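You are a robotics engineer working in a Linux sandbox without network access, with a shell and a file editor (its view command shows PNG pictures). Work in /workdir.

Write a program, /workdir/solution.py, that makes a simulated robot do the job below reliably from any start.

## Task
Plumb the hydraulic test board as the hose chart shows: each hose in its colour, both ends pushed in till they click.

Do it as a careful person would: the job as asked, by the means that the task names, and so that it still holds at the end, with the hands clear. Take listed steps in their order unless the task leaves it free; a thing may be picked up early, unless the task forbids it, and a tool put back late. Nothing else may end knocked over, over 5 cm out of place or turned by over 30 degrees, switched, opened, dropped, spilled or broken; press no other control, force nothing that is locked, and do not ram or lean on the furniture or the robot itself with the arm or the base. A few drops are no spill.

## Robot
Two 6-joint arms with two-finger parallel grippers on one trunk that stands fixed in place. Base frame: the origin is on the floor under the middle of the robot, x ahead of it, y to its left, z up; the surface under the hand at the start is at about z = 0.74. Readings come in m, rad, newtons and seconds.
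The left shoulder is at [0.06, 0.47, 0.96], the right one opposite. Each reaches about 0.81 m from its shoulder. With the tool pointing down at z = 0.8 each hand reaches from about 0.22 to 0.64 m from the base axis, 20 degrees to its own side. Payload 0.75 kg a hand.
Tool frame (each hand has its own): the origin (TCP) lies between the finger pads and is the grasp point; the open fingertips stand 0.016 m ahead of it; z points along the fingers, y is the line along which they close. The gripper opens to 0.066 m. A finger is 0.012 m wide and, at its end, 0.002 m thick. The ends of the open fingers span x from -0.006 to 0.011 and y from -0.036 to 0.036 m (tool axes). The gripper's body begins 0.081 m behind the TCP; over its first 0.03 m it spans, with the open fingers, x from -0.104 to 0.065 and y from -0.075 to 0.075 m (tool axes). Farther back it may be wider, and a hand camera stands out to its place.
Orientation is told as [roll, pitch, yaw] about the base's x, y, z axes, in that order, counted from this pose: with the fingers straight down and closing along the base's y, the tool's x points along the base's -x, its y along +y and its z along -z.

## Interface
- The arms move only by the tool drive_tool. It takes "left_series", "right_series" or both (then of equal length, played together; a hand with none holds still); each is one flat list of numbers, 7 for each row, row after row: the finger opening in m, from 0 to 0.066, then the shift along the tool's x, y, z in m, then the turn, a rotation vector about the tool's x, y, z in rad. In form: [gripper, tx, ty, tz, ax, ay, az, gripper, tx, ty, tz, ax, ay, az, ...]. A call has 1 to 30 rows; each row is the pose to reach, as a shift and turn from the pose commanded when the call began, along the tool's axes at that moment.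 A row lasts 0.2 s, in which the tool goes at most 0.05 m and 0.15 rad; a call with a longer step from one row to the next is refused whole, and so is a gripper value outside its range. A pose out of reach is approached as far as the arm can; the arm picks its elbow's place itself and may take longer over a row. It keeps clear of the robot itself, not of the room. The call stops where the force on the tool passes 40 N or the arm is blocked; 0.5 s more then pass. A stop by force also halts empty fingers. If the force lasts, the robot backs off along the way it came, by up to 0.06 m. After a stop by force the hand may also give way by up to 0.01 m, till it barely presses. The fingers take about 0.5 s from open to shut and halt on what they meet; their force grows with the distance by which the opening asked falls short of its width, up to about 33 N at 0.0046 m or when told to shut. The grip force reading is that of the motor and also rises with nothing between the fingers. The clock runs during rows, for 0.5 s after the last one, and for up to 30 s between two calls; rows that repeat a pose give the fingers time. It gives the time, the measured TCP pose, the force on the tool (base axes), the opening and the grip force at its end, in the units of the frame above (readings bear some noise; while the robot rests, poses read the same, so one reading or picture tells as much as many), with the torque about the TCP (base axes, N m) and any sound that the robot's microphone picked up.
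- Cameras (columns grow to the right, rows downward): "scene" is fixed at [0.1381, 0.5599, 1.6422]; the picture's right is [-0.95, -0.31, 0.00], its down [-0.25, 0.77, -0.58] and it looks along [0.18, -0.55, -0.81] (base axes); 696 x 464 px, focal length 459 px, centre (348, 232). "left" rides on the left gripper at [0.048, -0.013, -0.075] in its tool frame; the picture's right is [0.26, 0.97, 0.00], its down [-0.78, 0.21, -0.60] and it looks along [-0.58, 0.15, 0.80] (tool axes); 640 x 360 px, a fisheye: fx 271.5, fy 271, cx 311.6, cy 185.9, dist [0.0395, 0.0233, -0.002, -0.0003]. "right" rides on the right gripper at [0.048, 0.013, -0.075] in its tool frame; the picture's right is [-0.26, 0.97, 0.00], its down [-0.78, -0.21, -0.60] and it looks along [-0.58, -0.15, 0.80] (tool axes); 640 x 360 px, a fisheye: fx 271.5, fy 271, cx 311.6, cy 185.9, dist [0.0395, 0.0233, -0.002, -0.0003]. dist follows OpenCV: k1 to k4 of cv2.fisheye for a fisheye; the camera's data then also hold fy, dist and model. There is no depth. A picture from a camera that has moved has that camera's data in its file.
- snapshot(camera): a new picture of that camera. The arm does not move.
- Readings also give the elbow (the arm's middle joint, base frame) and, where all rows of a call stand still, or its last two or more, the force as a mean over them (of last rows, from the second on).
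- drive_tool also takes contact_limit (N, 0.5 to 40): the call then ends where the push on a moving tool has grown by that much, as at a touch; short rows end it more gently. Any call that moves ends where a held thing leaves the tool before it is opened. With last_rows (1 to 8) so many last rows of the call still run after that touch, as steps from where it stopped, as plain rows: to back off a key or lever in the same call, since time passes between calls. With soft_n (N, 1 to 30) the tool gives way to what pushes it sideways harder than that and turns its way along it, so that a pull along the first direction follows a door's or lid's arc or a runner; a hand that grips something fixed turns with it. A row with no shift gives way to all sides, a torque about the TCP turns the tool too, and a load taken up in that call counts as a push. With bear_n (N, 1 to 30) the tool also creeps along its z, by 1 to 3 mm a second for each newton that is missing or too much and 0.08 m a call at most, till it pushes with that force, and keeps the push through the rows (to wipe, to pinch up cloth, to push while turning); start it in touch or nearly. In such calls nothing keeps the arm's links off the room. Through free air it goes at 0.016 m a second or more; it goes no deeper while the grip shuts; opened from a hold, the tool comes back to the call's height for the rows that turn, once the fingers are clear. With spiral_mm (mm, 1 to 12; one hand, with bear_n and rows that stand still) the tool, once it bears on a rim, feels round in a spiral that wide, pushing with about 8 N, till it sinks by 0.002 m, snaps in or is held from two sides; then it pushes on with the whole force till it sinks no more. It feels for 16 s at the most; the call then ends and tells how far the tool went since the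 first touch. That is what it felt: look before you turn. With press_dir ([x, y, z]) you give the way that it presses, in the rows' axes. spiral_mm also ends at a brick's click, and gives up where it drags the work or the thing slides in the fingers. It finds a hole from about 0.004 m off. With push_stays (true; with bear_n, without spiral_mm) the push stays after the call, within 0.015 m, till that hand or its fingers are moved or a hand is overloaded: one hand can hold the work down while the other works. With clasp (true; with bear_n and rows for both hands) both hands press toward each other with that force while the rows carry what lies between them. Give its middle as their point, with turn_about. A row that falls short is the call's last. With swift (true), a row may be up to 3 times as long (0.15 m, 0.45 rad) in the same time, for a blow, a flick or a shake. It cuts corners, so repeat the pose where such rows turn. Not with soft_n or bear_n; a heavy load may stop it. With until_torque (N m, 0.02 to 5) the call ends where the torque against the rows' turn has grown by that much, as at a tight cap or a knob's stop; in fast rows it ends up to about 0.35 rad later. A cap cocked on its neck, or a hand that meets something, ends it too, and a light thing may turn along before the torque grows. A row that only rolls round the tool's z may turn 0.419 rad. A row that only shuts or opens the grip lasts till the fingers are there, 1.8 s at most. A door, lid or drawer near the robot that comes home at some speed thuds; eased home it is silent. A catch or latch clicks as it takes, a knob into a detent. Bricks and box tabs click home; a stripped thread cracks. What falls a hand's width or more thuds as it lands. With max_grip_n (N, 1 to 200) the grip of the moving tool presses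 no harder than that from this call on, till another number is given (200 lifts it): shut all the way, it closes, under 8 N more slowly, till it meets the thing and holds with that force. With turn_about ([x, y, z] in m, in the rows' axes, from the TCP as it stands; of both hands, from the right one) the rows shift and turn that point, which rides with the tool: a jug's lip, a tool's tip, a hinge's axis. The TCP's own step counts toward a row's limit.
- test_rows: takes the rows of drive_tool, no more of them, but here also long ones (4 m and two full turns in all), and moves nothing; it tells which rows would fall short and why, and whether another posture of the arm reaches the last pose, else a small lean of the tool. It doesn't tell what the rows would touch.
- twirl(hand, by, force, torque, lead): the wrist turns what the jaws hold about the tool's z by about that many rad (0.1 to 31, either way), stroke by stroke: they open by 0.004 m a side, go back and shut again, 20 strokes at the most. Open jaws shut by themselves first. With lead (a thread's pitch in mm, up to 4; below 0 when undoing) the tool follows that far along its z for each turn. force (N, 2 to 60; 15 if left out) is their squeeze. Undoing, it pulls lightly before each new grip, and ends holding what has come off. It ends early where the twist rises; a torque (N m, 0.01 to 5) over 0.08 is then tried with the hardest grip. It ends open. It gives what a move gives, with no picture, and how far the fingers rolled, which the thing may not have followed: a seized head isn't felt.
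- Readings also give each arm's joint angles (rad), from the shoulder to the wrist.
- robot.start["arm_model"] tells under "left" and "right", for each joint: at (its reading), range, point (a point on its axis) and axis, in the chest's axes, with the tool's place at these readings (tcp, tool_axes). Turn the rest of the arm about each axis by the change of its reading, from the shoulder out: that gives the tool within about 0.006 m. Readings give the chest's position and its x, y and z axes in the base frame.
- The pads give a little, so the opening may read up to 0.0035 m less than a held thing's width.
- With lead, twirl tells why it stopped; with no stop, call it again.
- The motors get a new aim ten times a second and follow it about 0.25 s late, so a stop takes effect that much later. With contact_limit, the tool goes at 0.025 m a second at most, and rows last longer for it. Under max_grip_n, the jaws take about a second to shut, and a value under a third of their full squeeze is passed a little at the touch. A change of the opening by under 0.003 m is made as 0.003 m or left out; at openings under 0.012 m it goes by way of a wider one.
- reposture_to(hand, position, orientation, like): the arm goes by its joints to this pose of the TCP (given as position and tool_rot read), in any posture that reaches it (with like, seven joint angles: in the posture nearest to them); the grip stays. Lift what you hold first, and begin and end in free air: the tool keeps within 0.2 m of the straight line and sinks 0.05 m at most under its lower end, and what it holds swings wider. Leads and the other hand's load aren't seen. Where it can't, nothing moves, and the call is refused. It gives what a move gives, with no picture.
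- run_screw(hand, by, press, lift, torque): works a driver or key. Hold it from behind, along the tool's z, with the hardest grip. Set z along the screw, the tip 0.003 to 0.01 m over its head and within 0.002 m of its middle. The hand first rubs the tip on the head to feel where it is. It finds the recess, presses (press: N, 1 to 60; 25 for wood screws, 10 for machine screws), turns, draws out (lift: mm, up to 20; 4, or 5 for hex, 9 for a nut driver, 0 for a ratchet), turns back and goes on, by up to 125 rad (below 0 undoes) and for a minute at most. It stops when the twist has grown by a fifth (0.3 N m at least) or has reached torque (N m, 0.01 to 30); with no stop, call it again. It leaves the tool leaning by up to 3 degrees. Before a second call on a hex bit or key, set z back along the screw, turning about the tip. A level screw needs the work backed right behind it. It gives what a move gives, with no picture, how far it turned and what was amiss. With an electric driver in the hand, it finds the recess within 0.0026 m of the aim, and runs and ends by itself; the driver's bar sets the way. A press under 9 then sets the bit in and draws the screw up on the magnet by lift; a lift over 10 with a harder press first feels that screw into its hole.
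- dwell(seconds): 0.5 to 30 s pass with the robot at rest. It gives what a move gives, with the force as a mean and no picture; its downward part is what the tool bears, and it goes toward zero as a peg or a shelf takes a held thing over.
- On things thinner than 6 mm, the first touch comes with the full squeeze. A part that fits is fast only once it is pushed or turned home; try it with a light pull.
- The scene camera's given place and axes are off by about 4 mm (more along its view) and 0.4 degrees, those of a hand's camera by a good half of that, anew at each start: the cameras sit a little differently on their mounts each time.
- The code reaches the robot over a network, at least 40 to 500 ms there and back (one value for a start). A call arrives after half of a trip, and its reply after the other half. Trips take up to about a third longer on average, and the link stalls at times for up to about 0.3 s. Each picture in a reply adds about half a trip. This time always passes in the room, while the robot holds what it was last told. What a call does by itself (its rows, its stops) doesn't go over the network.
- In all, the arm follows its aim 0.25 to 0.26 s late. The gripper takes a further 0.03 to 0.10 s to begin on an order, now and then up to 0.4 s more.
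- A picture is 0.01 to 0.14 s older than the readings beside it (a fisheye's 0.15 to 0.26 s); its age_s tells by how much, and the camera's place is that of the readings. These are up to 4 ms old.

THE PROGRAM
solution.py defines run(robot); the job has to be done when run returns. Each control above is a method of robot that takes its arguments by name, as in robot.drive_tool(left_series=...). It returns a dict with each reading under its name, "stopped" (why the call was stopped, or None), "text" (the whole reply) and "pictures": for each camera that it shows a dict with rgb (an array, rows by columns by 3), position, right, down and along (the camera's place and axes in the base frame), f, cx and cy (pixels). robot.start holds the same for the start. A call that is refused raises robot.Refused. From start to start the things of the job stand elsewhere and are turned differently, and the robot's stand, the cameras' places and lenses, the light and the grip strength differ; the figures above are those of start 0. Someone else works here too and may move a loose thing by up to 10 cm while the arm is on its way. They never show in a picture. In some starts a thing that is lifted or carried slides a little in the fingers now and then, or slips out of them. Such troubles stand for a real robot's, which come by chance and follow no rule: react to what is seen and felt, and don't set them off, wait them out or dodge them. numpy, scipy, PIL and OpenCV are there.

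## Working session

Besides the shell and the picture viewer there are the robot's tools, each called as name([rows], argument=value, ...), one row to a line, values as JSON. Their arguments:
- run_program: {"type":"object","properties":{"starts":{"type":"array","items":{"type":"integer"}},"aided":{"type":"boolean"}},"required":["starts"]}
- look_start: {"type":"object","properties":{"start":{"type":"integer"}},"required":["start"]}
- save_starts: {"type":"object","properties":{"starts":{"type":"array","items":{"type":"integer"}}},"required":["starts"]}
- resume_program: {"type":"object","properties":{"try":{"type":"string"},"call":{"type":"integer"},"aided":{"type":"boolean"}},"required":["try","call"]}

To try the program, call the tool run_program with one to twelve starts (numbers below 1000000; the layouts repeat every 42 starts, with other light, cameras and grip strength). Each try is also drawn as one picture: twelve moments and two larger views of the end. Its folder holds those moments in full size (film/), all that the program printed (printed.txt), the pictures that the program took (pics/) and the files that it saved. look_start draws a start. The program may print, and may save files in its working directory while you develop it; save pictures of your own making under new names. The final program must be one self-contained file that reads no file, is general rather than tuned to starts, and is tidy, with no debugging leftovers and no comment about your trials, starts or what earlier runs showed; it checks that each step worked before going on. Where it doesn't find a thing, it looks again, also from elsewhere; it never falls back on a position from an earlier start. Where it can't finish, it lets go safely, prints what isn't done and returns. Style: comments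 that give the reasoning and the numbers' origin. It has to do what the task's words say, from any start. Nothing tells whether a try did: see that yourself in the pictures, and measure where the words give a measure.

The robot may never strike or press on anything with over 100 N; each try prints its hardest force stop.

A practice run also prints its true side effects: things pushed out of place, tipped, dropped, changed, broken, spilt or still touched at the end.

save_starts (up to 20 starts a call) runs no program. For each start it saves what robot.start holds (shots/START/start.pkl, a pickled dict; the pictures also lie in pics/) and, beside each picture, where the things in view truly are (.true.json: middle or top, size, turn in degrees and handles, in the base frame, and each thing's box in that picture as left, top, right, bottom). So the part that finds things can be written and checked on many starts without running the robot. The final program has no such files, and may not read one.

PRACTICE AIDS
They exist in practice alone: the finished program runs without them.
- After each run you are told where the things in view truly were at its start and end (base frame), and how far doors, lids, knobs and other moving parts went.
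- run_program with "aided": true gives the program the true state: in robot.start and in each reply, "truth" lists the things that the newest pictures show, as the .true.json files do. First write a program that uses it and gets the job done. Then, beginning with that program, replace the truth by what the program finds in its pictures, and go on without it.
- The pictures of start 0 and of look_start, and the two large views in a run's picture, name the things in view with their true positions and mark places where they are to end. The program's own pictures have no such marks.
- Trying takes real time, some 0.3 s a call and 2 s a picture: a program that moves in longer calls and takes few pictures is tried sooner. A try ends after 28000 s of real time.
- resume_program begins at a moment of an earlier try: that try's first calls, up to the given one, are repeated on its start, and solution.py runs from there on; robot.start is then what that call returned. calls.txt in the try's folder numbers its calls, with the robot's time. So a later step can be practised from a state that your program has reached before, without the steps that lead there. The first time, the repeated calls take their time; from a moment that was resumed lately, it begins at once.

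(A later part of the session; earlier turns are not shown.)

```bash
cd /workdir; ls; wc -l src/*; cat src/70_hand.py
```

```text
__pycache__
dev
pics
runs
shots
solution.py
src
start0
v
   135 src/10_geometry.py
    45 src/20_board.py
   211 src/30_view.py
   166 src/40_plugs.py
   240 src/50_arm.py
    56 src/55_calibration.py
   172 src/60_room.py
   611 src/70_hand.py
   288 src/80_job.py
  1924 total


# ------------------------------------------------------------------ one hand's skills
# A plug lies level and goes in upright.  Pinched with the fingers at 52 degrees to it, the hand
# clears the table at the pick by its one camera, and the board at the port by the other.

FIRM_ANGLE, FIRM_BACK = 52 * DEG, 0.0235    # the grip for plugging: angle, distance from the tip
# At a port near the board's edge the hand may lie flatter, so it may stand steeper at the pick; a
# grip farther back raises it at the port, to the same end.  Rows: angle, distance from the tip, cost.
FIRM_GRIPS = [(FIRM_ANGLE, FIRM_BACK, 0), (57 * DEG, FIRM_BACK, 1), (63 * DEG, FIRM_BACK, 2),
              (60 * DEG, 0.0265, 2.5), (70 * DEG, FIRM_BACK, 3)]
# Any other grip only serves to move a plug, and may take it by the hose just behind it.
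LOOSE_GRIPS = [(angle * DEG, back, cost + more)
               for angle, cost in ((52, 0), (70, 0), (90, 0), (110, 0.1), (128, 0.3), (35, 0.5))
               for back, more in ((FIRM_BACK, 0), (0.03, 0.4), (0.042, 1.5), (0.055, 2.5))]
PINCH = np.array([0.0, 0, 0.0137])          # where a plug's axis crosses the pads, tool frame
STRADDLE, NARROW = 0.024, 0.017             # openings that leave 6 and 2.5 mm on each side of a plug
BACK_OFF = 0.03                             # takes the open fingers well off a plug
WINDOW = np.array([0.024, 0, 0.016])        # the camera sees freely past this point by the fingertips
# A plug scores 0.6 to 0.85.  Other things reach 0.6 in one far picture, but only 0.5 in two near ones.
GOOD_SCORE, FAIR_SCORE = 0.65, 0.52
LYING_Z = 0.0061                            # height of a plug's axis when it lies on a flat of its collar
COLOURS = sorted({colour for colour, _, _ in CHART})
PALE = ("white", "blue")                    # colours that don't stand out on the next tables
TETHERED = (0, 0.92)                        # heights for a plug whose other end is in a port
SUNK = 0.0013                               # taps on a rim agree to 0.7 mm; the bore takes 2 mm and more
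# Where to try for the bore, along and across the fingers (mm).  Its funnel is good for 2 mm, and
# the plug's place in the fingers is least sure along the camera's line of sight.
SEARCH = [(0, 0), (2.3, 0), (-2.3, 0), (0, -2.3), (0, 2.3), (4.6, 0), (-4.6, 0),
          (2.6, 2.4), (-2.6, -2.4), (2.6, -2.4), (-2.6, 2.4), (6.9, 0), (-6.9, 0)]


def frames(z, x):
    """Right-handed axes with this z, and x as near the given one as can be."""
    z, x = np.broadcast_arrays(unit(z), np.asarray(x, float))
    x = unit(x - dot(x, z)[..., None] * z)
    return np.stack([x, np.cross(z, x), z], -1)


def dipping(direction, dip):
    return np.cos(dip)[..., None] * heading(direction) + np.sin(dip)[..., None] * DOWN


def level(v):
    return unit(v * np.array([1, 1, 0]) + [1e-9, 0, 0])


def grasp_poses(plug, angle, back, roll, flip, deeper):
    """Tool poses that pinch a plug `back` from its tip.  `angle` lies between fingers and plug,
    `roll` tips the hand sideways from overhead, and `flip` puts the camera on the hose's side."""
    rolled = frames(plug.axis, UP + [1e-3, 0, 0]) @ about(2, roll)
    axes = rolled @ about(1, -angle) @ about(2, np.pi * flip)
    return plug.tip - back[:, None] * plug.axis - deeper[:, None] * rolled[..., 0] - axes @ PINCH, axes


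def gripped(angle, back):
    """A plug in the tool frame, as such a grip holds it."""
    axis = about(1, angle) @ UP
    return Plug(PINCH + back * axis, axis)


def holding(held, tips, axes, toward):
    """Tool poses that put the held plug's tip at `tips`, pointing along `axes`, with the fingers
    pointing as near `toward` as that leaves them."""
    tool = frames(axes, toward) @ frames(held.axis, np.array([0, 0, 1.0])).T
    return tips - tool @ held.tip, tool


def downward(axes, roll):
    """The way down across each axis, turned about it by `roll`."""
    return (frames(axes, DOWN) @ about(2, roll))[..., 0]


def options(*choices):
    """All combinations of (value, cost) choices: one array of values for each, and the summed cost."""
    table = np.array(list(itertools.product(*choices)), float)
    return (*table[:, :, 0].T, table[:, :, 1].sum(1))


def both_ways(*choices):
    return [(sign * degrees * DEG, cost) for degrees, cost in choices for sign in ((1, -1) if degrees else (1,))]


def clearance(points, others):
    """Level distance from each point to the nearest of the others."""
    return np.min(norm((points[..., None, :] - others)[..., :2]), -1, initial=1.0)


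class Hand:
    def __init__(self, arm, room):
        self.arm, self.room, self.board = arm, room, room.board
        self.held, self.colour = None, None     # the plug in the fingers, in the tool frame
        self.firm = False                       # whether that is the grip for plugging
        self.hoses = self.lumps = np.zeros((0, 3))      # what lies on this hand's side of the table
        self.resting = {}                       # colour: the plugs that were last seen lying there
        self.awkward = np.zeros((0, 3))         # places where no firm grip was to be had

    def spot(self, x, outward, z=TABLE_Z):
        """A point of the board frame, with y counted toward this hand's side."""
        return self.board.to_base(np.stack(np.broadcast_arrays(x, outward * self.arm.outward, z), -1))

    def go_home(self):
        if np.abs(self.arm.q - self.arm.home).max() > 0.05:
            self.room.travel(self.arm, self.arm.home, self.held)

    def shift(self, by, pace=0.012, **more):
        position, axes = self.arm.pose
        return self.arm.move(self.arm.posture(position + by, axes), pace=pace, **more)

    def shifted(self, posture, by):
        _, _, position, axes = chain(self.arm.shoulder, posture)
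        return nearest_posture(self.arm.shoulder, position + by, axes, posture)

    def carried(self):
        """The held plug in the base frame."""
        position, axes = self.arm.pose
        return Plug(position + axes @ self.held.tip, axes @ self.held.axis, 1, self.held.roll)

    # -------------------------------------------------------------- finding

    def face(self, target, sight, distance, like=None, along=None):
        """Turn the camera on `target` along about this line of sight, if there is room for that.
        The gap between the fingers can be laid `along` a direction from the target."""
        spin, tip, tilt, far, cost = options(
            [(a, 0 if along is None else 3 * abs(a)) for a in np.arange(-6, 6) * 30 * DEG],
            both_ways((0, 0), (20, 0.6), (40, 1.5)), both_ways((0, 0), (20, 0.6), (40, 1.5)),
            [(distance, 0), (distance + 0.06, 0.7)])
        camera = self.arm.mount[0]
        ray = unit(WINDOW - camera)
        axes = (frames(sight, [1, 0, 0] if along is None else -along) @ about(0, tip) @ about(1, tilt)
                @ about(2, spin) @ frames(ray, [1, 0, 0]).T)
        positions = target - dot(axes, (camera + far[:, None] * ray)[:, None])
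        _, posture = self.room.best(self.arm, positions, axes, cost, like)
        return posture is not None and self.room.travel(self.arm, posture, opening=OPEN, rest=SETTLE)

    def view(self, *where):
        """A picture from there, or None.  Plugs that are home are masked in it, with 2 mm to
        spare, so that none is taken for a loose one."""
        if not self.face(*where):
            return None
        view = self.arm.look()
        circle = heading(np.arange(8) * np.pi / 4)
        hull = np.concatenate([r * circle + z * UP for r, z in ((0.009, 0), (0.009, 0.023), (0.005, 0.03))])
        for port in map(self.board.port, self.room.seated):
            if (port - view.position) @ view.axes[:, 2] > 0.02:
                view.hide(port + hull)
        return view

    def empty_ports(self, least):
        """The ports whose rings show, which a plug's collar would cover.  Hoses hide some of
        them, so the hand looks from its own side and from the front."""
        empty = set()
        for direction in (-self.arm.outward * np.pi / 2, 0):
            if self.face(self.spot(0.07, 0.06, PORT_Z), dipping(direction, 60 * DEG), 0.3):
                indices, _ = measure_rings(self.arm.look(), self.board.to_base(PORT_POINTS), 0.002, least)
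                log('  rings at', [PORT_NAMES[k] for k in indices])  # dev
                empty |= {PORT_NAMES[k] for k in indices}
        return empty

    def hose_shows(self, view, points):
        pixels, own_table = view.project(points), np.abs(self.board.from_base(points)[..., 1]) < TABLE_SIDE - 0.003
        fits = [view.read(view.colour(c), pixels) * (own_table | (c not in PALE)) for c in COLOURS]
        return np.max(fits, 0) * view.read(view.free, pixels) > 0.5

    def survey(self):
        """Look over this side of the table and note where hoses and their thicker plugs lie.
        It takes two pictures, as the fingers hide a part of each."""
        views = [self.view(self.spot(-0.015, y), DOWN, 0.29, self.arm.home, heading(self.board.place[2])) for y in (0.35, 0.28)]
        views = [view for view in views if view]
        if views:
            grid = self.spot(*np.meshgrid(np.arange(-0.09, 0.3, 0.002), np.arange(0.18, 0.5, 0.002)), TABLE_Z + 0.004)
            shows = np.array([self.hose_shows(view, grid) for view in views], np.uint8)
            thick = [cv2.erode(one, np.ones((4, 4), np.uint8), borderValue=0) for one in shows]
            self.hoses, self.lumps = grid[shows.any(0)][::2], grid[np.any(thick, 0)]
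        return views

    def ill_placed(self, tips, axes):
        """Penalty for plugs that would reach into the board or the table, and less for floating ones."""
        points = np.stack([tips, tips - NIPPLE_END * axes, tips - BODY_END * axes])
        gap = (points[..., 2] - self.room.ground(points) - [[0.001], [0.004], [0.004]]).min(0)
        return 0.3 * ramp(gap, 0, -0.01) + 0.1 * ramp(gap, 0.008, 0.04)

    def lying(self, tips, axes):
        """Penalty for plugs that don't lie flat on the table."""
        return ((tips[:, 2] - TABLE_Z - LYING_Z) / 0.025) ** 2 + (axes[:, 2] / 0.6) ** 2

    def loose(self, points):
        """Which points are over the table and apart from every plug that is home."""
        seated = np.reshape([self.board.port(name) for name in self.room.seated], (-1, 3))
        x, y, _ = self.board.from_base(points).T
        return (np.abs(y) < 0.53) & (x > -0.15) & (x < 0.4) & ((clearance(points, seated) > 0.014) | (points[:, 2] < 0.77))

    def plugs_in(self, views, colour, allowed=None, flat=False):
        def passes(points):
            return self.loose(points) & (allowed(points) if allowed else True)

        levels, dips = ([0.746], [0]) if flat else ([0.746, 0.758, 0.772, 0.786, 0.8], [0, 0.45, 0.9])
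        plugs = find_plugs(views, colour, levels, dips, passes, self.lying if flat else self.ill_placed)
        return [p for p in plugs if passes(p.middle[None])[0]]

    def close_look(self, colour, plug, like):
        """Two near pictures from either side of the plug, and its pose from both."""
        along = level(plug.axis)
        sight = unit(DOWN + 0.15 * along)
        views = [self.view(plug.middle, turn(side * 0.33 * along) @ sight, 0.14, like) for side in (-1, 1)]
        views = [v for v in views if v]
        if not views:
            return None, []
        near = refine_plug(views, colour, plug, 0.004, 0.15, self.ill_placed, rounds=16)
        if near.score < GOOD_SCORE:
            near = max([near, *self.plugs_in(views, colour, lambda p: norm(p - plug.middle) < 0.04)],
                       key=lambda p: p.score)
        log('  close look', show(near), tell(self.arm, colour, near))  # dev
        # A white plug on the pale manifold scores as little as 0.54, but there it has just been laid.
        expected = plug.score == 1 and norm(near.middle - plug.middle) < 0.02
        return (near if near.score > FAIR_SCORE - 0.07 * expected else None), views

    def crowded(self, views, plug, opening):
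        """Whether another hose runs alongside where the fingers would sweep it up with the plug."""
        if plug.at(FIRM_BACK)[2] > TABLE_Z + 0.012 or self.room.ground(plug.middle) > TABLE_Z:
            return False
        back, aside = np.meshgrid(np.linspace(0.016, 0.034, 7), np.linspace(0.0082, opening / 2 + 0.0015, 5))
        across = np.cross(UP, level(plug.axis))
        for side in (-across, across):
            points = (plug.at(back[..., None]) + aside[..., None] * side) * [1, 1, 0] + (TABLE_Z + 0.003) * UP
            view = max(views, key=lambda v: (v.position - plug.middle) @ side)
            if self.hose_shows(view, points).any(0).mean() > 0.5:
                return True
        return False

    # -------------------------------------------------------------- picking

    def grasp_for(self, plug, firm_grips, views=()):
        """The best grasp as (posture, opening, whether it serves for plugging, its values), or None.
        One of the `firm_grips` comes first, if any are given."""
        firm, grips = bool(firm_grips), np.array(firm_grips or LOOSE_GRIPS)
        which, *values, cost = options(
            list(enumerate(grips[:, 2])), both_ways((0, 0), (15, 0.3), (30, 0.6), (45, 1.2), (60, 1.8)),
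            [(0, 0)] if firm else [(0, 0), (1, 0.1)], [(0.004, 0), (0.002, 0.2), (0, 0.4)])
        values = [*grips[which.astype(int), :2].T, *values]
        # The fingertips may just touch what the plug lies on, even if it seems to lie a little low.
        body = plug.at(FIRM_BACK)
        low = min(0, body[2] - self.room.ground(body) - LYING_Z) - 0.001
        ways = [(opening, low) for opening in (STRADDLE, NARROW) if not (views and self.crowded(views, plug, opening))]
        if len(ways) < 2: log('  crowded', len(ways))  # dev
        if not firm:
            # Fingertips that stay 3 mm up pass over a hose, and still get the plug's widest line.
            ways += [(STRADDLE, low + 0.004), (STRADDLE, low)]
        for opening, room in ways:
            index, posture = self.room.best(self.arm, *grasp_poses(plug, *values), cost,
                                            opening=opening, finger_room=room)
            if posture is not None:
                return posture, opening, firm, [v[index:index + 1] for v in values]
        return self.grasp_for(plug, (), views) if firm else None

    def pick(self, colour, plug, firm_grips):
        """Take hold of a plug that was seen about there.  Tells whether the hand went down for it."""
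        grasp = self.grasp_for(plug, firm_grips)
        plug, views = self.close_look(colour, plug, grasp[0] if grasp else None)
        trailing, self.room.trailing = self.room.trailing, None     # the fingers go round this hose
< truncated lines 281-375 >
...extra, opening=STRADDLE, finger_room=0)
            if posture is not None:
                return posture, Plug(tips[index], axes[index], 1)
        return None, None

    def lay(self, middles, directions, cost, tethered=False, heights=(0, 1.1)):
        """Lay the held plug down, the hose in line behind it.  Gives the plug as it should lie."""
        posture, plug = self.place_for(middles, directions, cost)
        if posture is None:
            log('NO PLACE')  # dev
            return None
        if not tethered:
            tail = plug.middle - 0.3 * plug.axis            # a little too far, so that it is drawn straight
            if not self.dangle(tail * [1, 1, 0] + self.room.ground(tail) * UP, plug.axis, heights):
                return None
        if not self.room.travel(self.arm, self.shifted(posture, 0.03 * UP), self.held, TETHERED, pace=0.025, rest=0):
            return None
        self.arm.move(posture, pace=0.008)
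        if not self.still_held():
            return None
        self.let_go(UP)
        log('  laid', show(plug), posture.round(2))  # dev
        self.lumps = np.r_[self.lumps, plug.at(np.linspace(0.01, 0.03, 3)[:, None])]
        return plug

    def park(self, outward, heights=(0, 1.1)):
        """Lay a free hose on this side like the others: plug toward the robot, about that far out.
        It must not come to lie over another plug, or it would be lifted along with that one.
        On the left there is room on the next table; on the right the front corner is open."""
        lanes = [*np.arange(0.22, 0.365, 0.01), *[0.42, 0.46] * (self.arm.side == "left" and self.colour not in PALE)]
        x, y, cost = options([(x, 8 * x) for x in np.arange(-0.03, 0.09, 0.02)], [(y, 12 * abs(outward - y)) for y in lanes])
        middles, direction = self.spot(x, y), np.full(len(x), self.board.place[2] + np.pi)
        lane = middles[:, None] - heading(direction)[:, None] * np.arange(0.03, 0.16, 0.015)[:, None]
        cost += (4 * ramp(clearance(middles, self.hoses), 0.025, 0.01) + 4 * ramp(clearance(middles, self.lumps), 0.035, 0.018)
                 + 4 * ramp(clearance(lane, self.lumps).min(1), 0.024, 0.01)
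                 + 2 * ramp(clearance(lane, self.hoses), 0.02, 0.005).mean(1)
                 + 3 * (self.arm.side == "right") * ramp(y, 0.32, 0.36) * ramp(x, 0.07, -0.01))
        return self.lay(middles, direction, cost, heights=heights)

    def landings(self, name, reach):
        """Places, directions and costs for the loose end of a hose that is in this port.  Hoses on
        the table run across it, which does no harm; other plugs and the board's blocks do."""
        directions = self.board.place[2] + self.arm.outward * np.arange(60, 110, 4) * DEG
        middles = self.board.port(name) * [1, 1, 0] + reach * heading(directions) + (TABLE_Z + LYING_Z) * UP
        local = self.board.from_base(middles)
        return middles, directions, (
            3 * ramp(clearance(middles, self.lumps), 0.045, 0.015) + 8 * np.abs(local[:, 0] - 0.02)
            + 2 * ramp(block_distance(local, BOARD_BLOCKS[2:]), 0.04, 0) + 3 * ramp(local[:, 0], 0.005, -0.04))

    def landing(self, name):
        """The best place for the end that a hose's own arch puts down 0.17 m from this port."""
        middles, _, cost = self.landings(name, 0.17)
        return middles[cost.argmin()]

    def put_aside(self, anchor):
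        """Lay the held plug where it can be taken afresh; `anchor` is the port of its other end."""
        if not self.still_held():
            return None
        if anchor:
            middles, directions, cost = self.landings(anchor, 0.21)
            clear = block_distance(self.board.from_base(middles), BOARD_BLOCKS[2:]) > 0.025     # room for the fingers
            plug = self.lay(middles[clear], directions[clear], cost[clear], tethered=True)
        else:
            plug = self.park(0.29)
        self.set_down()
        return plug

    def set_down(self):
        """If a plug is still held, lower it to whatever is under it, as far as there is room, and let go."""
        if not self.still_held():
            return
        path = [self.shifted(self.arm.q, drop * DOWN) for drop in np.arange(0, 0.3, 0.005)]
        fingers, body, _ = self.room.gaps(self.arm, np.nan_to_num(path), STRADDLE, self.held)
        clear = np.cumprod(np.isfinite(path).all(1) & (np.minimum(fingers, body) > 0.004))
        if clear.sum() > 1:
            self.arm.move(path[clear.sum() - 1], pace=0.02)
        self.let_go(UP)

    # -------------------------------------------------------------- plugging

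    def firm_grips(self, name):
        """The grips that leave the hand room at this port, even if they come out 2 degrees steeper
        and 1.5 mm nearer the tip."""
        def fits(angle, back, _):
            return self.port_posture(name, gripped(angle + 2 * DEG, back - 0.0015), self.board.port(name)) is not None

        return FIRM_GRIPS[:1] + [grip for grip in FIRM_GRIPS[1:] if fits(*grip)]

    def port_posture(self, name, held, other_end):
        """The posture with the held plug home in this port.  The hand leans over its own side,
        and the hose, which runs to `other_end`, should pass beside the hand's broad rail."""
        arm, port = self.arm, self.board.port(name)
        directions = -arm.outward * np.arange(0, 135, 5) * DEG
        positions, axes = holding(held, port + SEAT_DEPTH * DOWN, DOWN, heading(directions))
        q = np.nan_to_num(inverse(arm.shoulder, positions, axes)[:, 0])
        # With the wrist stretched, small steps of the tool take large ones of its joints.
        stretched = ramp(q[:, 4], 0.4, 0.15)
        over_hand = ramp(np.arccos(-heading(directions) @ level(other_end - port)), 80 * DEG, 35 * DEG)
        like = inverse(arm.shoulder, self.spot(0, 0.1, 0.8), leaning(-arm.outward * 45 * DEG, FIRM_ANGLE))[0]
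        _, backed_off = self.room.rate(arm, positions - BACK_OFF * axes[..., 2], axes, STRADDLE, 0.001)
        cost = 3 * stretched + 2 * over_hand + np.where(np.isfinite(backed_off).any(1), 0, 5)
        cost[stand_gap(arm, q, 0.018) < 0] = np.inf         # the push aims that much deeper than it gets
        return self.room.best(arm, positions, axes, cost, like, opening=STRADDLE, finger_room=0.001)[1]

    def follow_slide(self, view):
        """Follow a plug that has slid in the fingers, and give how far it went."""
        slides = np.linspace(-0.012, 0.012, 49)
        tips = self.held.tip + slides[:, None] * self.held.axis
        position, tool = view.tool
        scores = plug_scores([view], self.colour, position + tips @ tool.T,
                             np.tile(tool @ self.held.axis, (len(tips), 1)), 0.26, 0.0008)
        k = int(scores.argmax())
        log('  hold: slide %.1f score %.2f w %.4f' % (slides[k] * 1000, scores[k], self.arm.width), tell(self.arm, self.colour, self.carried()))  # dev
        if abs(slides[k]) > 0.001:
            self.held = Plug(tips[k], self.held.axis)
        return abs(slides[k])

    def port_in(self, view, name):
        """Where the port is by the rings near it in this picture, trusting the calibration to 1 mm."""
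        ports, port = self.board.to_base(PORT_POINTS), self.board.port(name)
        ports = ports[norm(ports - port) < 0.09]
        indices, pixels = measure_rings(view, ports, 0.006)

        def residuals(x):
            return np.r_[(view.project(ports[indices] + x) - pixels).ravel(), x / 0.001]

        shift = robust_fit(residuals, np.zeros(3), rounds=2, scale=3)
        log('  rings', len(indices), (shift * 1000).round(1))  # dev
        return port + shift

    def upright(self, tip, toward, like):
        """The posture that holds the plug upright with its tip at this point."""
        return nearest_posture(self.arm.shoulder, *holding(self.held, tip, DOWN, toward), like)

    def give(self):
        """How far each joint yields to a newton that pushes the held plug's tip up."""
        lever = self.arm.pose[1] @ self.held.tip
        return jacobian(self.arm.shoulder, self.arm.q).T @ np.r_[DOWN, np.cross(lever, DOWN)] / STIFFNESS

    def tap(self, point, toward):
        """Feel for the bore at this point.  A hand that veers on the rim under load tips the plug
        in the fingers.  So the tip comes down with hardly any force, and then the shoulder alone
        presses, with 10 N, while the joints beyond are aimed at the middle of their friction."""
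        arm = self.arm
        lifted = self.carried().tip * [1, 1, 0] + (point[2] + 0.008) * UP
        tips = [lifted] * int(lifted[2] > self.carried().tip[2]) + [
            point + h * UP for h in (0.012, 0.012, 0.007, 0.003, 0, -0.002, -0.002)]
        aims = arm.aims([self.upright(tip, toward, arm.q) for tip in tips])
        eased = aims[-1] - arm.friction * arm.way * [0, 0, 1, 1, 1, 1]
        arm.send(np.r_[aims, [eased + self.give() * [0, load, *[0.8 * load] * 4] for load in (3, 6, 10, 10)]])
        return self.carried().tip

    def push(self, rows, toward):
        """Move the tip through rows of (point, newtons that it may meet).  Each joint is sent ahead
        by what it will yield under that load, or the hand would veer off and tip the plug over."""
        arm = self.arm
        path = [self.upright(point, toward, arm.q) for point, _ in rows]
        arm.send(arm.aims(path) + np.outer([load for _, load in rows], self.give()))

    def push_home(self, port, toward):
        """From the mouth of the bore.  A plug that is askew jams, so then the hand rocks it."""
        tip, snaps = self.carried().tip, self.arm.sounds.count("snap")
        # Under load the hand veers forward, by 0.4 mm in a good push and 2 mm in one that jams.
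        home = np.r_[tip[:2], port[2] - SEAT_DEPTH] - 0.0007 * toward
        self.push([(tip + share * (home - tip), load) for share, load in ((0.3, 12), (0.7, 17), (1, 22), (1, 22))], toward)
        self.note('push', port, toward)  # dev
        for way in (toward, np.cross(UP, toward)):
            if self.arm.sounds.count("snap") == snaps:
                self.push([(home + mm / 1000 * way, 22) for mm in (-1.5, -3, -3, -1.5, 0, 1.5, 3, 3, 1.5, 0)], toward)
                self.note('rock', port, toward)  # dev

    def note(self, tag, port, toward):  # dev
        d = (self.carried().tip - port) * 1000; log('  %-6s tip %.1f %.1f %.1f' % (tag, d @ toward, d @ np.cross(UP, toward), d[2]), self.arm.force)  # dev

    def plug_in(self, name, other_end, heights):
        """Put the held plug into a port.  True once it has clicked and the fingers are off it."""
        arm = self.arm
        posture = self.port_posture(name, self.held, other_end)
        if posture is None:
            log('NO PORT POSTURE')  # dev
            return False
        toward = level(chain(arm.shoulder, posture)[3][:, 2])
        log('  port', name, 'az %.0f' % (azimuth(toward) / DEG), posture.round(2))  # dev
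        port, snaps = self.board.port(name), arm.sounds.count("snap")
        over = self.upright(port + 0.045 * UP, toward, posture)
        if not self.room.travel(arm, over, self.held, heights, pace=0.025, rest=0):
            return False
        # A plug that a push has shifted in the fingers is askew as well, and has to be taken afresh.
        for tolerated in (np.inf, 0.002):
            arm.move(self.upright(port + 0.02 * UP, toward, posture), pace=0.012, rest=SETTLE)
            view = arm.look()
            if not (self.still_held() and self.follow_slide(view) < tolerated and self.holds_firmly()):
                break
            port = self.port_in(view, name)
            rim = self.find_bore(port, toward)
            if rim and arm.sounds.count("snap") == snaps:
                self.push_home(np.r_[port[:2], rim], toward)
            if arm.sounds.count("snap") > snaps:
                arm.relax()
                self.room.seated[name] = self.colour
                self.let_go(-arm.pose[1][:, 2])
                return True
            self.shift(0.015 * UP, pace=0.005, rest=0, learn=False)
            if not rim:
                break
        return False

    def find_bore(self, port, toward):
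        """Tap round the port till the tip sinks in, and give the rim's level as felt, or None.
        The first tap is meant for the rim: the tip's height is known to 1 mm only, and it sinks
        by no more than 2 to 4 mm before it meets the catch.  Each tap lands about 1 mm off its
        aim, so it is the landings that count as tried."""
        across = np.cross(UP, toward)
        points = port + np.array(SEARCH) / 1000 @ [toward, across]
        # The first tap tends to land wide of the shoulder, so it is aimed at that side of the rim.
        aim = port + np.copysign(0.0048, across @ (port - self.arm.shoulder)) * across
        landings, lead = np.zeros((0, 3)), np.zeros(3)
        for _ in range(15):
            tip = self.tap(aim + lead, toward)
            self.note('tap', port, toward)  # dev
            landings = np.r_[landings, [tip]]
            rim = landings[:, 2].max()
            if tip[2] < rim - SUNK:
                return rim
            untried = points[clearance(points, landings[landings[:, 2] > rim - SUNK]) > 0.0013]
            if not len(untried) or abs(rim - port[2]) > 0.005:
                break
            lead += (aim - tip) * [0.3, 0.3, 0]
            aim = np.r_[untried[0, :2], rim]
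        return None

    def unplug(self, name):
        """Take the plug out of this port again.  True once it is in the fingers."""
        arm, port, grip = self.arm, self.board.port(name), gripped(FIRM_ANGLE, FIRM_BACK)
        colour, pops = self.room.seated.pop(name), arm.sounds.count("pop")
        posture = self.port_posture(name, grip, self.board.port("stick rod"))
        if posture is not None:
            fingers = chain(arm.shoulder, posture)[3][:, 2]
            if self.room.travel(arm, self.shifted(posture, -BACK_OFF * fingers), opening=STRADDLE):
                arm.move(posture, pace=0.005, rest=SETTLE)
                arm.grip(0)
                self.held, self.colour = grip, colour
                tip = self.carried().tip
                for load in (10, 16, 20, 23, 26, 29, 29):   # the catch lets go at 20 to 25 N
                    self.push([(tip + 0.002 * UP, -load)] * 3, level(fingers))
                    self.note('pull', port, level(fingers))  # dev
                    if arm.sounds.count("pop") > pops:
                        self.shift(0.02 * UP, rest=0, learn=False)
                        return self.still_held()
                # A pull that fails may still have drawn the plug up by some millimetres.
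                arm.relax()
                self.push([(tip - 0.001 * UP, load) for load in (0, 12, 17, 22, 22)], level(fingers))
                self.note('back', port, level(fingers))  # dev
                arm.relax()
                self.let_go(-fingers)
        self.room.seated[name] = colour
        return False
```

```bash
cd /workdir; cat src/80_job.py
```

```text
# ------------------------------------------------------------------ the order of work
# Each hand starts in the middle of the board and works outward, so it never has to reach
# through a finished hose.  Neither reaches the far ports of the other, so hoses that lie on
# the wrong side are passed over first, while the manifold's top is still bare.

ROWS = {"left": CHART[3::-1], "right": CHART[4:]}

# Where to look when a hose isn't at its side's usual place (x, y outward in the board frame).
LOOKOUTS = [(0.06, 0.22), (0.06, 0.33), (0.02, 0.12), (0.2, 0.28), (0.15, 0.1), (0.03, -0.05), (0.0, 0.42), (-0.09, 0.2)]


class Job:
    def __init__(self, robot):
        self.robot, self.board = robot, Board()
        self.room = Room(self.board)
        self.hands = [Hand(Arm(robot, side), self.room) for side in ("left", "right")]

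    # -------------------------------------------------------------- getting ready

    def calibrate(self):
        arms = [hand.arm for hand in self.hands]
        calibration = Calibration(arms, self.board)
        for arm in arms:
            calibration.add(arm.view_of(self.robot.start["pictures"][arm.side]))
        for arm in arms[::-1]:
            if not arm.swing(arm.aims([arm.home])[0]):
                arm.move(arm.home)
        for hand in self.hands:
            arm, greys = hand.arm, []
            for higher in (0, 0.03, 0.06):
                for x, y, z, inward, lean, roll in CALIBRATION_POSES:
                    axes = leaning(-arm.outward * inward * DEG, lean * DEG) @ about(2, arm.outward * roll * DEG)
                    _, posture = self.room.best(arm, hand.spot(x, y, z + higher)[None], axes[None])
                    if posture is not None and arm.move(posture, rest=SETTLE):
                        view = arm.look()
                        if calibration.add(view):
                            greys += self.manifold_greys(view)
                if calibration.count(arm) >= 5:
                    break
            else:
                return False
            if greys:
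                arm.gains = 1 / np.median(greys, 0)
            log(arm.side, (arm.errors * np.repeat([57.3, 57.3, 1000, 57.3, 1000], 3)).round(1), self.board.place, arm.gains.round(3))  # dev
            hand.go_home()
        log(np.array([np.sqrt((m ** 2).mean()) for m in calibration.misses(np.r_[arms[0].errors, arms[1].errors, self.board.place])]).round(2))  # dev
        return True

    def manifold_greys(self, view):
        """The bare metal between the ports is grey, so its tint is the camera's."""
        points = self.board.to_base([(0, y, PORT_Z) for y in np.linspace(-0.114, 0.114, 7)])
        samples = view.read(view.rgb, view.project(points)).astype(float)[view.sees(points) > 0.9]
        return [rgb / rgb.mean() for rgb in samples if rgb.min() > 60 and rgb.max() < 240]

    # -------------------------------------------------------------- finding and taking

    def near_ends(self, hand, views, colour):
        """The plugs of this colour that lie toward the robot on a hand's side: the clear ones,
        innermost first, and then the doubtful ones."""
        def beside(points):
            x, y, _ = self.board.from_base(points).T
            return (y * hand.arm.outward > 0.18) & (x < 0.19)

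        plugs, ends = [plug for view in views for plug in hand.plugs_in([view], colour, beside, flat=True)], []
        log(' near ends', colour, [show(p) for p in plugs])  # dev
        for plug in sorted(plugs, key=lambda p: -p.score):
            if plug.score > FAIR_SCORE and all(norm(plug.middle - end.middle) > 0.018 for end in ends):
                ends.append(plug)
        hand.resting[colour] = ends
        return sorted(ends, key=lambda p: (-min(p.score, GOOD_SCORE), abs(p.middle[1] - self.board.place[1])))

    def unplumbed(self, colour, rows):
        """How many of these hoses have this colour and are in no port yet."""
        return sum(row[0] == colour and not any(name in self.room.seated for name in row[1:]) for row in rows)

    def free_ends(self, hand, colour):
        """Ends of a hose that is in no port yet: from the usual view, then from farther afield.
        One that has strayed onto the board goes first, or it could pass for its twin's loose end."""
        near = self.near_ends(hand, hand.survey(), colour)
        if 0 < len(near) < self.unplumbed(colour, ROWS[hand.arm.side]):
            yield from self.ends_on_board(hand, colour)
        yield from near
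        for x, y in LOOKOUTS:
            view = hand.view(hand.spot(x, y), DOWN, 0.22)
            plugs = hand.plugs_in([view], colour) if view else []
            log(' lookout', x, y, [show(p) for p in plugs])  # dev
            yield from (p for p in plugs if p.score > FAIR_SCORE)

    def tethered_ends(self, hand, colour, anchor, expected):
        """The loose end of the hose in port `anchor`, as against those of other hoses of its colour.
        They lie where they lay before, or too far off: a hose leaves each plug straight before it bends,
        and what is left of it has to span the rest.  Where that leaves two, neither is given."""
        port = self.board.port(anchor)
        top = port * [1, 1, 0] + (PLUG_TOP + 0.03) * UP
        others = [plug for side in self.hands for plug in side.resting.get(colour, ())]

        def belongs(plug):
            return norm(plug.at(PLUG_LENGTH + 0.03) - top) < HOSE_LENGTH - 0.03 and not any(
                norm(plug.middle - other.middle) < 0.03 and plug.axis @ other.axis > 0.8 for other in others)

        around_port = [port + 0.14 * heading(azimuth(expected - port) + a * DEG) for a in (0, 50, -50, 100, -100, 180)]
        for spot in [expected, *around_port]:
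            view = hand.view(spot * [1, 1, 0] + 0.755 * UP, DOWN, 0.22, hand.arm.home)
            plugs = hand.plugs_in([view], colour, lambda p: norm(p - port) < HOSE_LENGTH + 0.03) if view else []
            log(' loose end?', [show(p) + tell(hand.arm, colour, p) for p in plugs])  # dev
            plugs = [p for p in plugs if p.score > FAIR_SCORE and belongs(p)]
            if self.unplumbed(colour, CHART) and sum(p.score > 0.6 for p in plugs) > 1:
                log('AMBIGUOUS')  # dev
                return
            yield from sorted(plugs, key=lambda p: -p.score - 0.2 * p.axis @ level(p.middle - port))

    def fetch(self, hand, colour, firm_grips, search, known=None):
        """Take a plug.  A failed grasp may have moved things, so the search then starts afresh.
        No place is tried more than twice, and two searches that find nothing are enough."""
        tried, in_vain = [], 0
        for _ in range(7):
            for plug in itertools.chain([known] if known and not tried else [], search()):
                if sum(norm(plug.middle - place) < 0.015 for place in tried) < 2:
                    tried.append(plug.middle)
                    if hand.pick(colour, plug, firm_grips):
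                        break
            else:
                in_vain += 1
            if hand.held or in_vain == 2:
                break
        return bool(hand.held)

    # -------------------------------------------------------------- passing over

    def give(self, colour, giver, taker):
        """Lay one end of a hose along the manifold, where both hands reach.  Gives that plug."""
        log('== give', colour, giver.arm.side)  # dev
        laid = None
        if self.fetch(giver, colour, (), lambda: self.free_ends(giver, colour)):
            middles = taker.spot(-0.005, np.linspace(-0.1, 0.1, 11), PORT_Z)
            across = np.full(len(middles), self.board.place[2] + taker.arm.outward * np.pi / 2)
            laid = giver.lay(middles, across, 15 * np.abs(middles[:, 1] - 0.05 * taker.arm.outward))
            giver.set_down()
        giver.go_home()
        return laid

    def receive(self, colour, taker, laid):
        """Take that end, lift the hose clear of the board and lay it beyond the taker's own."""
        log('== receive', colour, taker.arm.side)  # dev
        taker.survey()
        taken = self.fetch(taker, colour, (), lambda: self.ends_on_board(taker, colour), laid)
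        if taken:
            taker.park(0.42, heights=(1.0, 1.1))
            taker.set_down()
        taker.go_home()
        return taken

    def ends_on_board(self, hand, colour):
        for x, y in ((0, 0), (0, 0.1), (0, -0.1), (0.1, 0)):
            view = hand.view(hand.spot(x, y, 0.76), DOWN, 0.2)
            plugs = hand.plugs_in([view], colour, lambda p: np.abs(self.board.from_base(p)[:, 1]) < 0.18) if view else []
            log(' on board', x, y, [show(p) for p in plugs])  # dev
            yield from (p for p in plugs if p.score > FAIR_SCORE)

    def passes(self):
        """The hoses that lie on the wrong side, as (colour, giver, taker).  The hands take turns,
        so that neither side of the table gets crowded."""
        ends = {colour: [] for colour in COLOURS}
        for hand in self.hands:
            views = hand.survey()
            for colour in COLOURS:
                # A straight hose shows the end that points at the robot.  A curled one may show its
                # other end as well, so such ends count less.
                ends[colour] += [(p.score - 0.12 * (p.axis[0] > 0), hand) for p in self.near_ends(hand, views, colour)]
            hand.go_home()
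        ways = [], []
        for passes, (taker, giver) in zip(ways, (self.hands, self.hands[::-1])):
            for colour, count in collections.Counter(row[0] for row in ROWS[taker.arm.side]).items():
                # The chart tells how many hoses there are, so that many of the best fits are taken
                # as real.  One that wasn't seen on either side is worth a search by the giver.
                real = sorted(ends[colour], key=lambda end: -end[0])[:count]
                passes += [(colour, giver, taker)] * (count - sum(hand is taker for _, hand in real))
        log('== passes', [(c, g.arm.side) for w in ways for c, g, _ in w])  # dev
        return [one for turn in itertools.zip_longest(*ways) for one in turn if one]

    def share_out(self):
        """Pass hoses over, and count again, till each side has the ones it needs."""
        for _ in range(3):
            passed = 0
            for colour, giver, taker in self.passes():
                passed += self.receive(colour, taker, self.give(colour, giver, taker))
                checkpoint(self)  # dev
            if not passed:
                break

    # -------------------------------------------------------------- plumbing

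    def connect(self, hand, colour, *ports):
        """Plug in one hose, an end at a time.  An end that won't go in is laid down and taken afresh.
        If the second end can't be got at, the hose is lifted out by the first, for a new start."""
        room, known = self.room, None
        for _ in range(8):
            name = next((name for name in ports if name not in room.seated), None)
            anchor = next((name for name in ports if name in room.seated), None)
            if name is None:
                break
            log('== plug', colour, name, 'anchor', anchor)  # dev
            landing = room.trailing[1] if room.trailing else hand.landing(anchor or name)
            search = (lambda: self.tethered_ends(hand, colour, anchor, landing)) if anchor else (
                lambda: self.free_ends(hand, colour))
            if not self.fetch(hand, colour, hand.firm_grips(name), search, known):
                room.trailing = None
                if not (anchor and hand.unplug(anchor)):
                    break
                hand.park(0.29, heights=(1.0, 1.1))
                hand.set_down()
                known = None
                continue
            if hand.firm and anchor:
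                hand.plug_in(name, self.board.port(anchor), TETHERED)
            elif hand.firm:
                # Lifted clear and lowered again, the other end lands where it can be taken.  On the
                # way to the port it slides by about 3 cm toward the board and away from the plug.
                landing, pointing = hand.landing(name), hand.carried().axis
                over = landing + 0.03 * (level(landing - self.board.port(name)) + level(pointing))
                log('  landing', landing.round(3))  # dev
                if hand.dangle(over, pointing) and hand.plug_in(name, landing, (0, 0)):
                    room.trailing = name, landing
            known = hand.put_aside(anchor)
            checkpoint(self)  # dev
        room.trailing = None

    def inspect(self, hand, heard=False):
        """Strike off the plugs that have come out again.  From above, a plug's collar passes for a
        ring by up to 0.73, and a bare ring mostly by over 0.8; so unless a plug was `heard` to
        come out, it takes a clear ring."""
        log('== inspect', hand.arm.side)  # dev
        for name in hand.empty_ports(0.76 if heard else 0.82):
            self.room.seated.pop(name, None)

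    def missing(self, rows):
        return [row for row in rows if not all(name in self.room.seated for name in row[1:])]

    def plumb(self, hand):
        """Connect a hand's hoses, always the innermost that is missing, in two goes each at most."""
        goes = []
        while row := next((row for row in self.missing(ROWS[hand.arm.side]) if goes.count(row) < 2), None):
            goes.append(row)
            pops = hand.arm.sounds.count("pop")
            self.connect(hand, *row)
            if hand.arm.sounds.count("pop") > pops:         # the sound of a plug that is pulled out
                self.inspect(hand, heard=True)
        hand.go_home()

    def work(self):
        if not self.calibrate():
            print("The board's ports could not be found.")
            return
        checkpoint(self)  # dev
        self.share_out()
        checkpoint(self)  # dev
        self.plumb_all()

    def plumb_all(self):
        for _ in range(2):
            for hand in self.hands:
                self.plumb(hand)
            for hand in self.hands:
                self.inspect(hand)
                hand.go_home()
            if not self.missing(CHART):
                break

    def finish(self):
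        for hand in self.hands:
            hand.set_down()
            hand.go_home()
        for colour, one, other in self.missing(CHART):
            print(f"Not done: the {colour} hose from {one} to {other}.")
        if not self.missing(CHART):
            print("All hoses are in, and each end has clicked.")


def run(robot):
    job = Job(robot)
    for step in (job.work, job.finish):
        try:
            step()
        except (robot.Refused, ValueError) as error:
            log(traceback.format_exc())  # dev
            print("Stopped early:", error)
```

```bash
cd /workdir; sed -n 222,345p src/70_hand.py
```

```text
        back, aside = np.meshgrid(np.linspace(0.016, 0.034, 7), np.linspace(0.0082, opening / 2 + 0.0015, 5))
        across = np.cross(UP, level(plug.axis))
        for side in (-across, across):
            points = (plug.at(back[..., None]) + aside[..., None] * side) * [1, 1, 0] + (TABLE_Z + 0.003) * UP
            view = max(views, key=lambda v: (v.position - plug.middle) @ side)
            if self.hose_shows(view, points).any(0).mean() > 0.5:
                return True
        return False

    # -------------------------------------------------------------- picking

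    def grasp_for(self, plug, firm_grips, views=()):
        """The best grasp as (posture, opening, whether it serves for plugging, its values), or None.
        One of the `firm_grips` comes first, if any are given."""
        firm, grips = bool(firm_grips), np.array(firm_grips or LOOSE_GRIPS)
        which, *values, cost = options(
            list(enumerate(grips[:, 2])), both_ways((0, 0), (15, 0.3), (30, 0.6), (45, 1.2), (60, 1.8)),
            [(0, 0)] if firm else [(0, 0), (1, 0.1)], [(0.004, 0), (0.002, 0.2), (0, 0.4)])
        values = [*grips[which.astype(int), :2].T, *values]
        # The fingertips may just touch what the plug lies on, even if it seems to lie a little low.
        body = plug.at(FIRM_BACK)
        low = min(0, body[2] - self.room.ground(body) - LYING_Z) - 0.001
        ways = [(opening, low) for opening in (STRADDLE, NARROW) if not (views and self.crowded(views, plug, opening))]
        if len(ways) < 2: log('  crowded', len(ways))  # dev
        if not firm:
            # Fingertips that stay 3 mm up pass over a hose, and still get the plug's widest line.
            ways += [(STRADDLE, low + 0.004), (STRADDLE, low)]
        for opening, room in ways:
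            index, posture = self.room.best(self.arm, *grasp_poses(plug, *values), cost,
                                            opening=opening, finger_room=room)
            if posture is not None:
                return posture, opening, firm, [v[index:index + 1] for v in values]
        return self.grasp_for(plug, (), views) if firm else None

    def pick(self, colour, plug, firm_grips):
        """Take hold of a plug that was seen about there.  Tells whether the hand went down for it."""
        grasp = self.grasp_for(plug, firm_grips)
        plug, views = self.close_look(colour, plug, grasp[0] if grasp else None)
        trailing, self.room.trailing = self.room.trailing, None     # the fingers go round this hose
        grasp = plug and self.grasp_for(plug, firm_grips, views)
        if grasp:
            self.take(colour, plug, views, *grasp)
            if firm_grips and not (self.held and self.firm):
                self.awkward = np.r_[self.awkward, [plug.middle]]
        self.room.trailing = None if self.held else trailing
        return bool(grasp)

    def take(self, colour, plug, views, posture, opening, firm, values):
        arm = self.arm
        fingers = chain(arm.shoulder, posture)[3][:, 1]
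        above = unit(UP - fingers[2] * fingers)             # the fingers straddle the plug all this way
        if not self.room.travel(arm, self.shifted(posture, 0.025 * above), opening=opening, rest=SETTLE):
            return
        views.append(arm.look())
        plug = refine_plug(views, colour, plug, 0.0012, 0.04, self.ill_placed)
        now = plug_scores(views[-1:], colour, plug.tip[None], plug.axis[None], plug.roll, 0.001)[0]
        log('  above', show(plug), 'now %.2f' % now, 'firm' if firm else 'LOOSE', (np.ravel(values) * [57.3, 1000, 57.3, 1, 1000]).round(), opening, posture.round(2))  # dev
        if now < 0.65 * plug.score:                         # it is no longer where it was
            return
        position, axes = (v[0] for v in grasp_poses(plug, *values))
        arm.move(arm.posture(position, axes), pace=0.006, rest=SETTLE)
        miss = position - arm.pose[0]
        if norm(miss[:2]) > 0.002 or not -0.004 < miss[2] < 0.002:
            arm.move(arm.posture(position + 0.012 * above, axes), pace=0.012, rest=0, learn=False)
            arm.move(arm.posture(position + miss * [0.7, 0.7, 0.4], axes), pace=0.005, rest=SETTLE, learn=False)
        views.append(arm.look())
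        plug = refine_plug(views, colour, plug, 0.001, 0.03, self.ill_placed)
        position, axes = views[-1].tool
        arm.grip(0)
        # The pads draw the plug onto their middle plane.
        self.held = Plug((plug.tip - position) @ axes * [1, 0, 1], plug.axis @ axes * [1, 0, 1], roll=plug.roll)
        self.colour, self.firm = colour, firm and self.holds_firmly()
        log('  picked', show(plug), tell(arm, colour, plug), 'miss', (miss * 1000).round(1), inhand(self.held), 'y %.1f' % ((plug.at(0.023) - position) @ axes[:, 1] * 1000), 'w', arm.width)  # dev
        if not 0.001 < arm.width < 0.0135:                  # nothing, or a hose along with the plug
            self.let_go(above)
            return
        self.lumps = self.lumps[norm(self.lumps - plug.middle) > 0.025]
        self.resting[colour] = [p for p in self.resting.get(colour, ()) if norm(p.middle - plug.middle) > 0.015]
        self.shift(0.025 * above, rest=0)
        self.still_held()

    def holds_firmly(self):
        """Whether the pads are well over the plug's body, which reads 0.0105 across its flats."""
        back, deeper, _ = (self.held.tip - PINCH) @ frames(self.held.axis, [1, 0, 0])[:, [2, 0, 1]]
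        return self.arm.width > 0.0095 and 0.017 < back < 0.0305 and deeper > -0.0032

    def still_held(self):
        if self.arm.width < 0.001:
            if self.held: log('LOST')  # dev
            self.held = None
        return self.held is not None

    def let_go(self, away):
        self.arm.grip(STRADDLE)
        self.held = None
        self.shift(BACK_OFF * away, rest=0)

    # -------------------------------------------------------------- carrying and laying down

    def dangle(self, over, pointing, heights=(0, 1.1)):
        """Lift the held end till the other hangs just above `over`.  That end hangs 0.2 m lower,
        and from 0.13 m behind a level plug to 0.06 m behind an upright one."""
        swing, dip, roll, short, cost = options(
            both_ways((0, 0), (20, 0.3), (40, 0.8), (70, 2)), [(d * DEG, cost) for d, cost in ((0, 2), (20, 0), (45, 0), (65, 0))],
            both_ways((0, 0), (25, 0.3), (50, 0.8)), [(0, 0), (0.04, 1.5), (0.08, 3), (0.14, 5)])
        direction = azimuth(pointing) + swing
        axes = dipping(direction, dip)
        tips = over + heading(direction) * (0.13 - 0.045 * dip + short)[:, None] + 0.215 * UP
        _, posture = self.room.best(self.arm, *holding(self.held, tips, axes, downward(axes, roll)), cost,
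                                    opening=STRADDLE)
        if posture is None: log('NO DANGLE')  # dev
        if posture is not None:
            self.room.travel(self.arm, posture, self.held, heights, pace=0.025, rest=2)
            log('  dangle', show(self.carried()), posture.round(2))  # dev
        return self.still_held()

    def peel(self):
        """Lift a free hose toward its far end, and well above the others.  Drawn away lengthwise,
        it would drag along any hose that lies across it, even over the table's edge."""
        plug = self.carried()
        tail = plug.middle - (HOSE_LENGTH + PLUG_LENGTH) * level(plug.axis)
        return self.dangle(tail * [1, 1, 0] + (TABLE_Z + 0.04) * UP, plug.axis)

    def place_for(self, middles, directions, cost):
```

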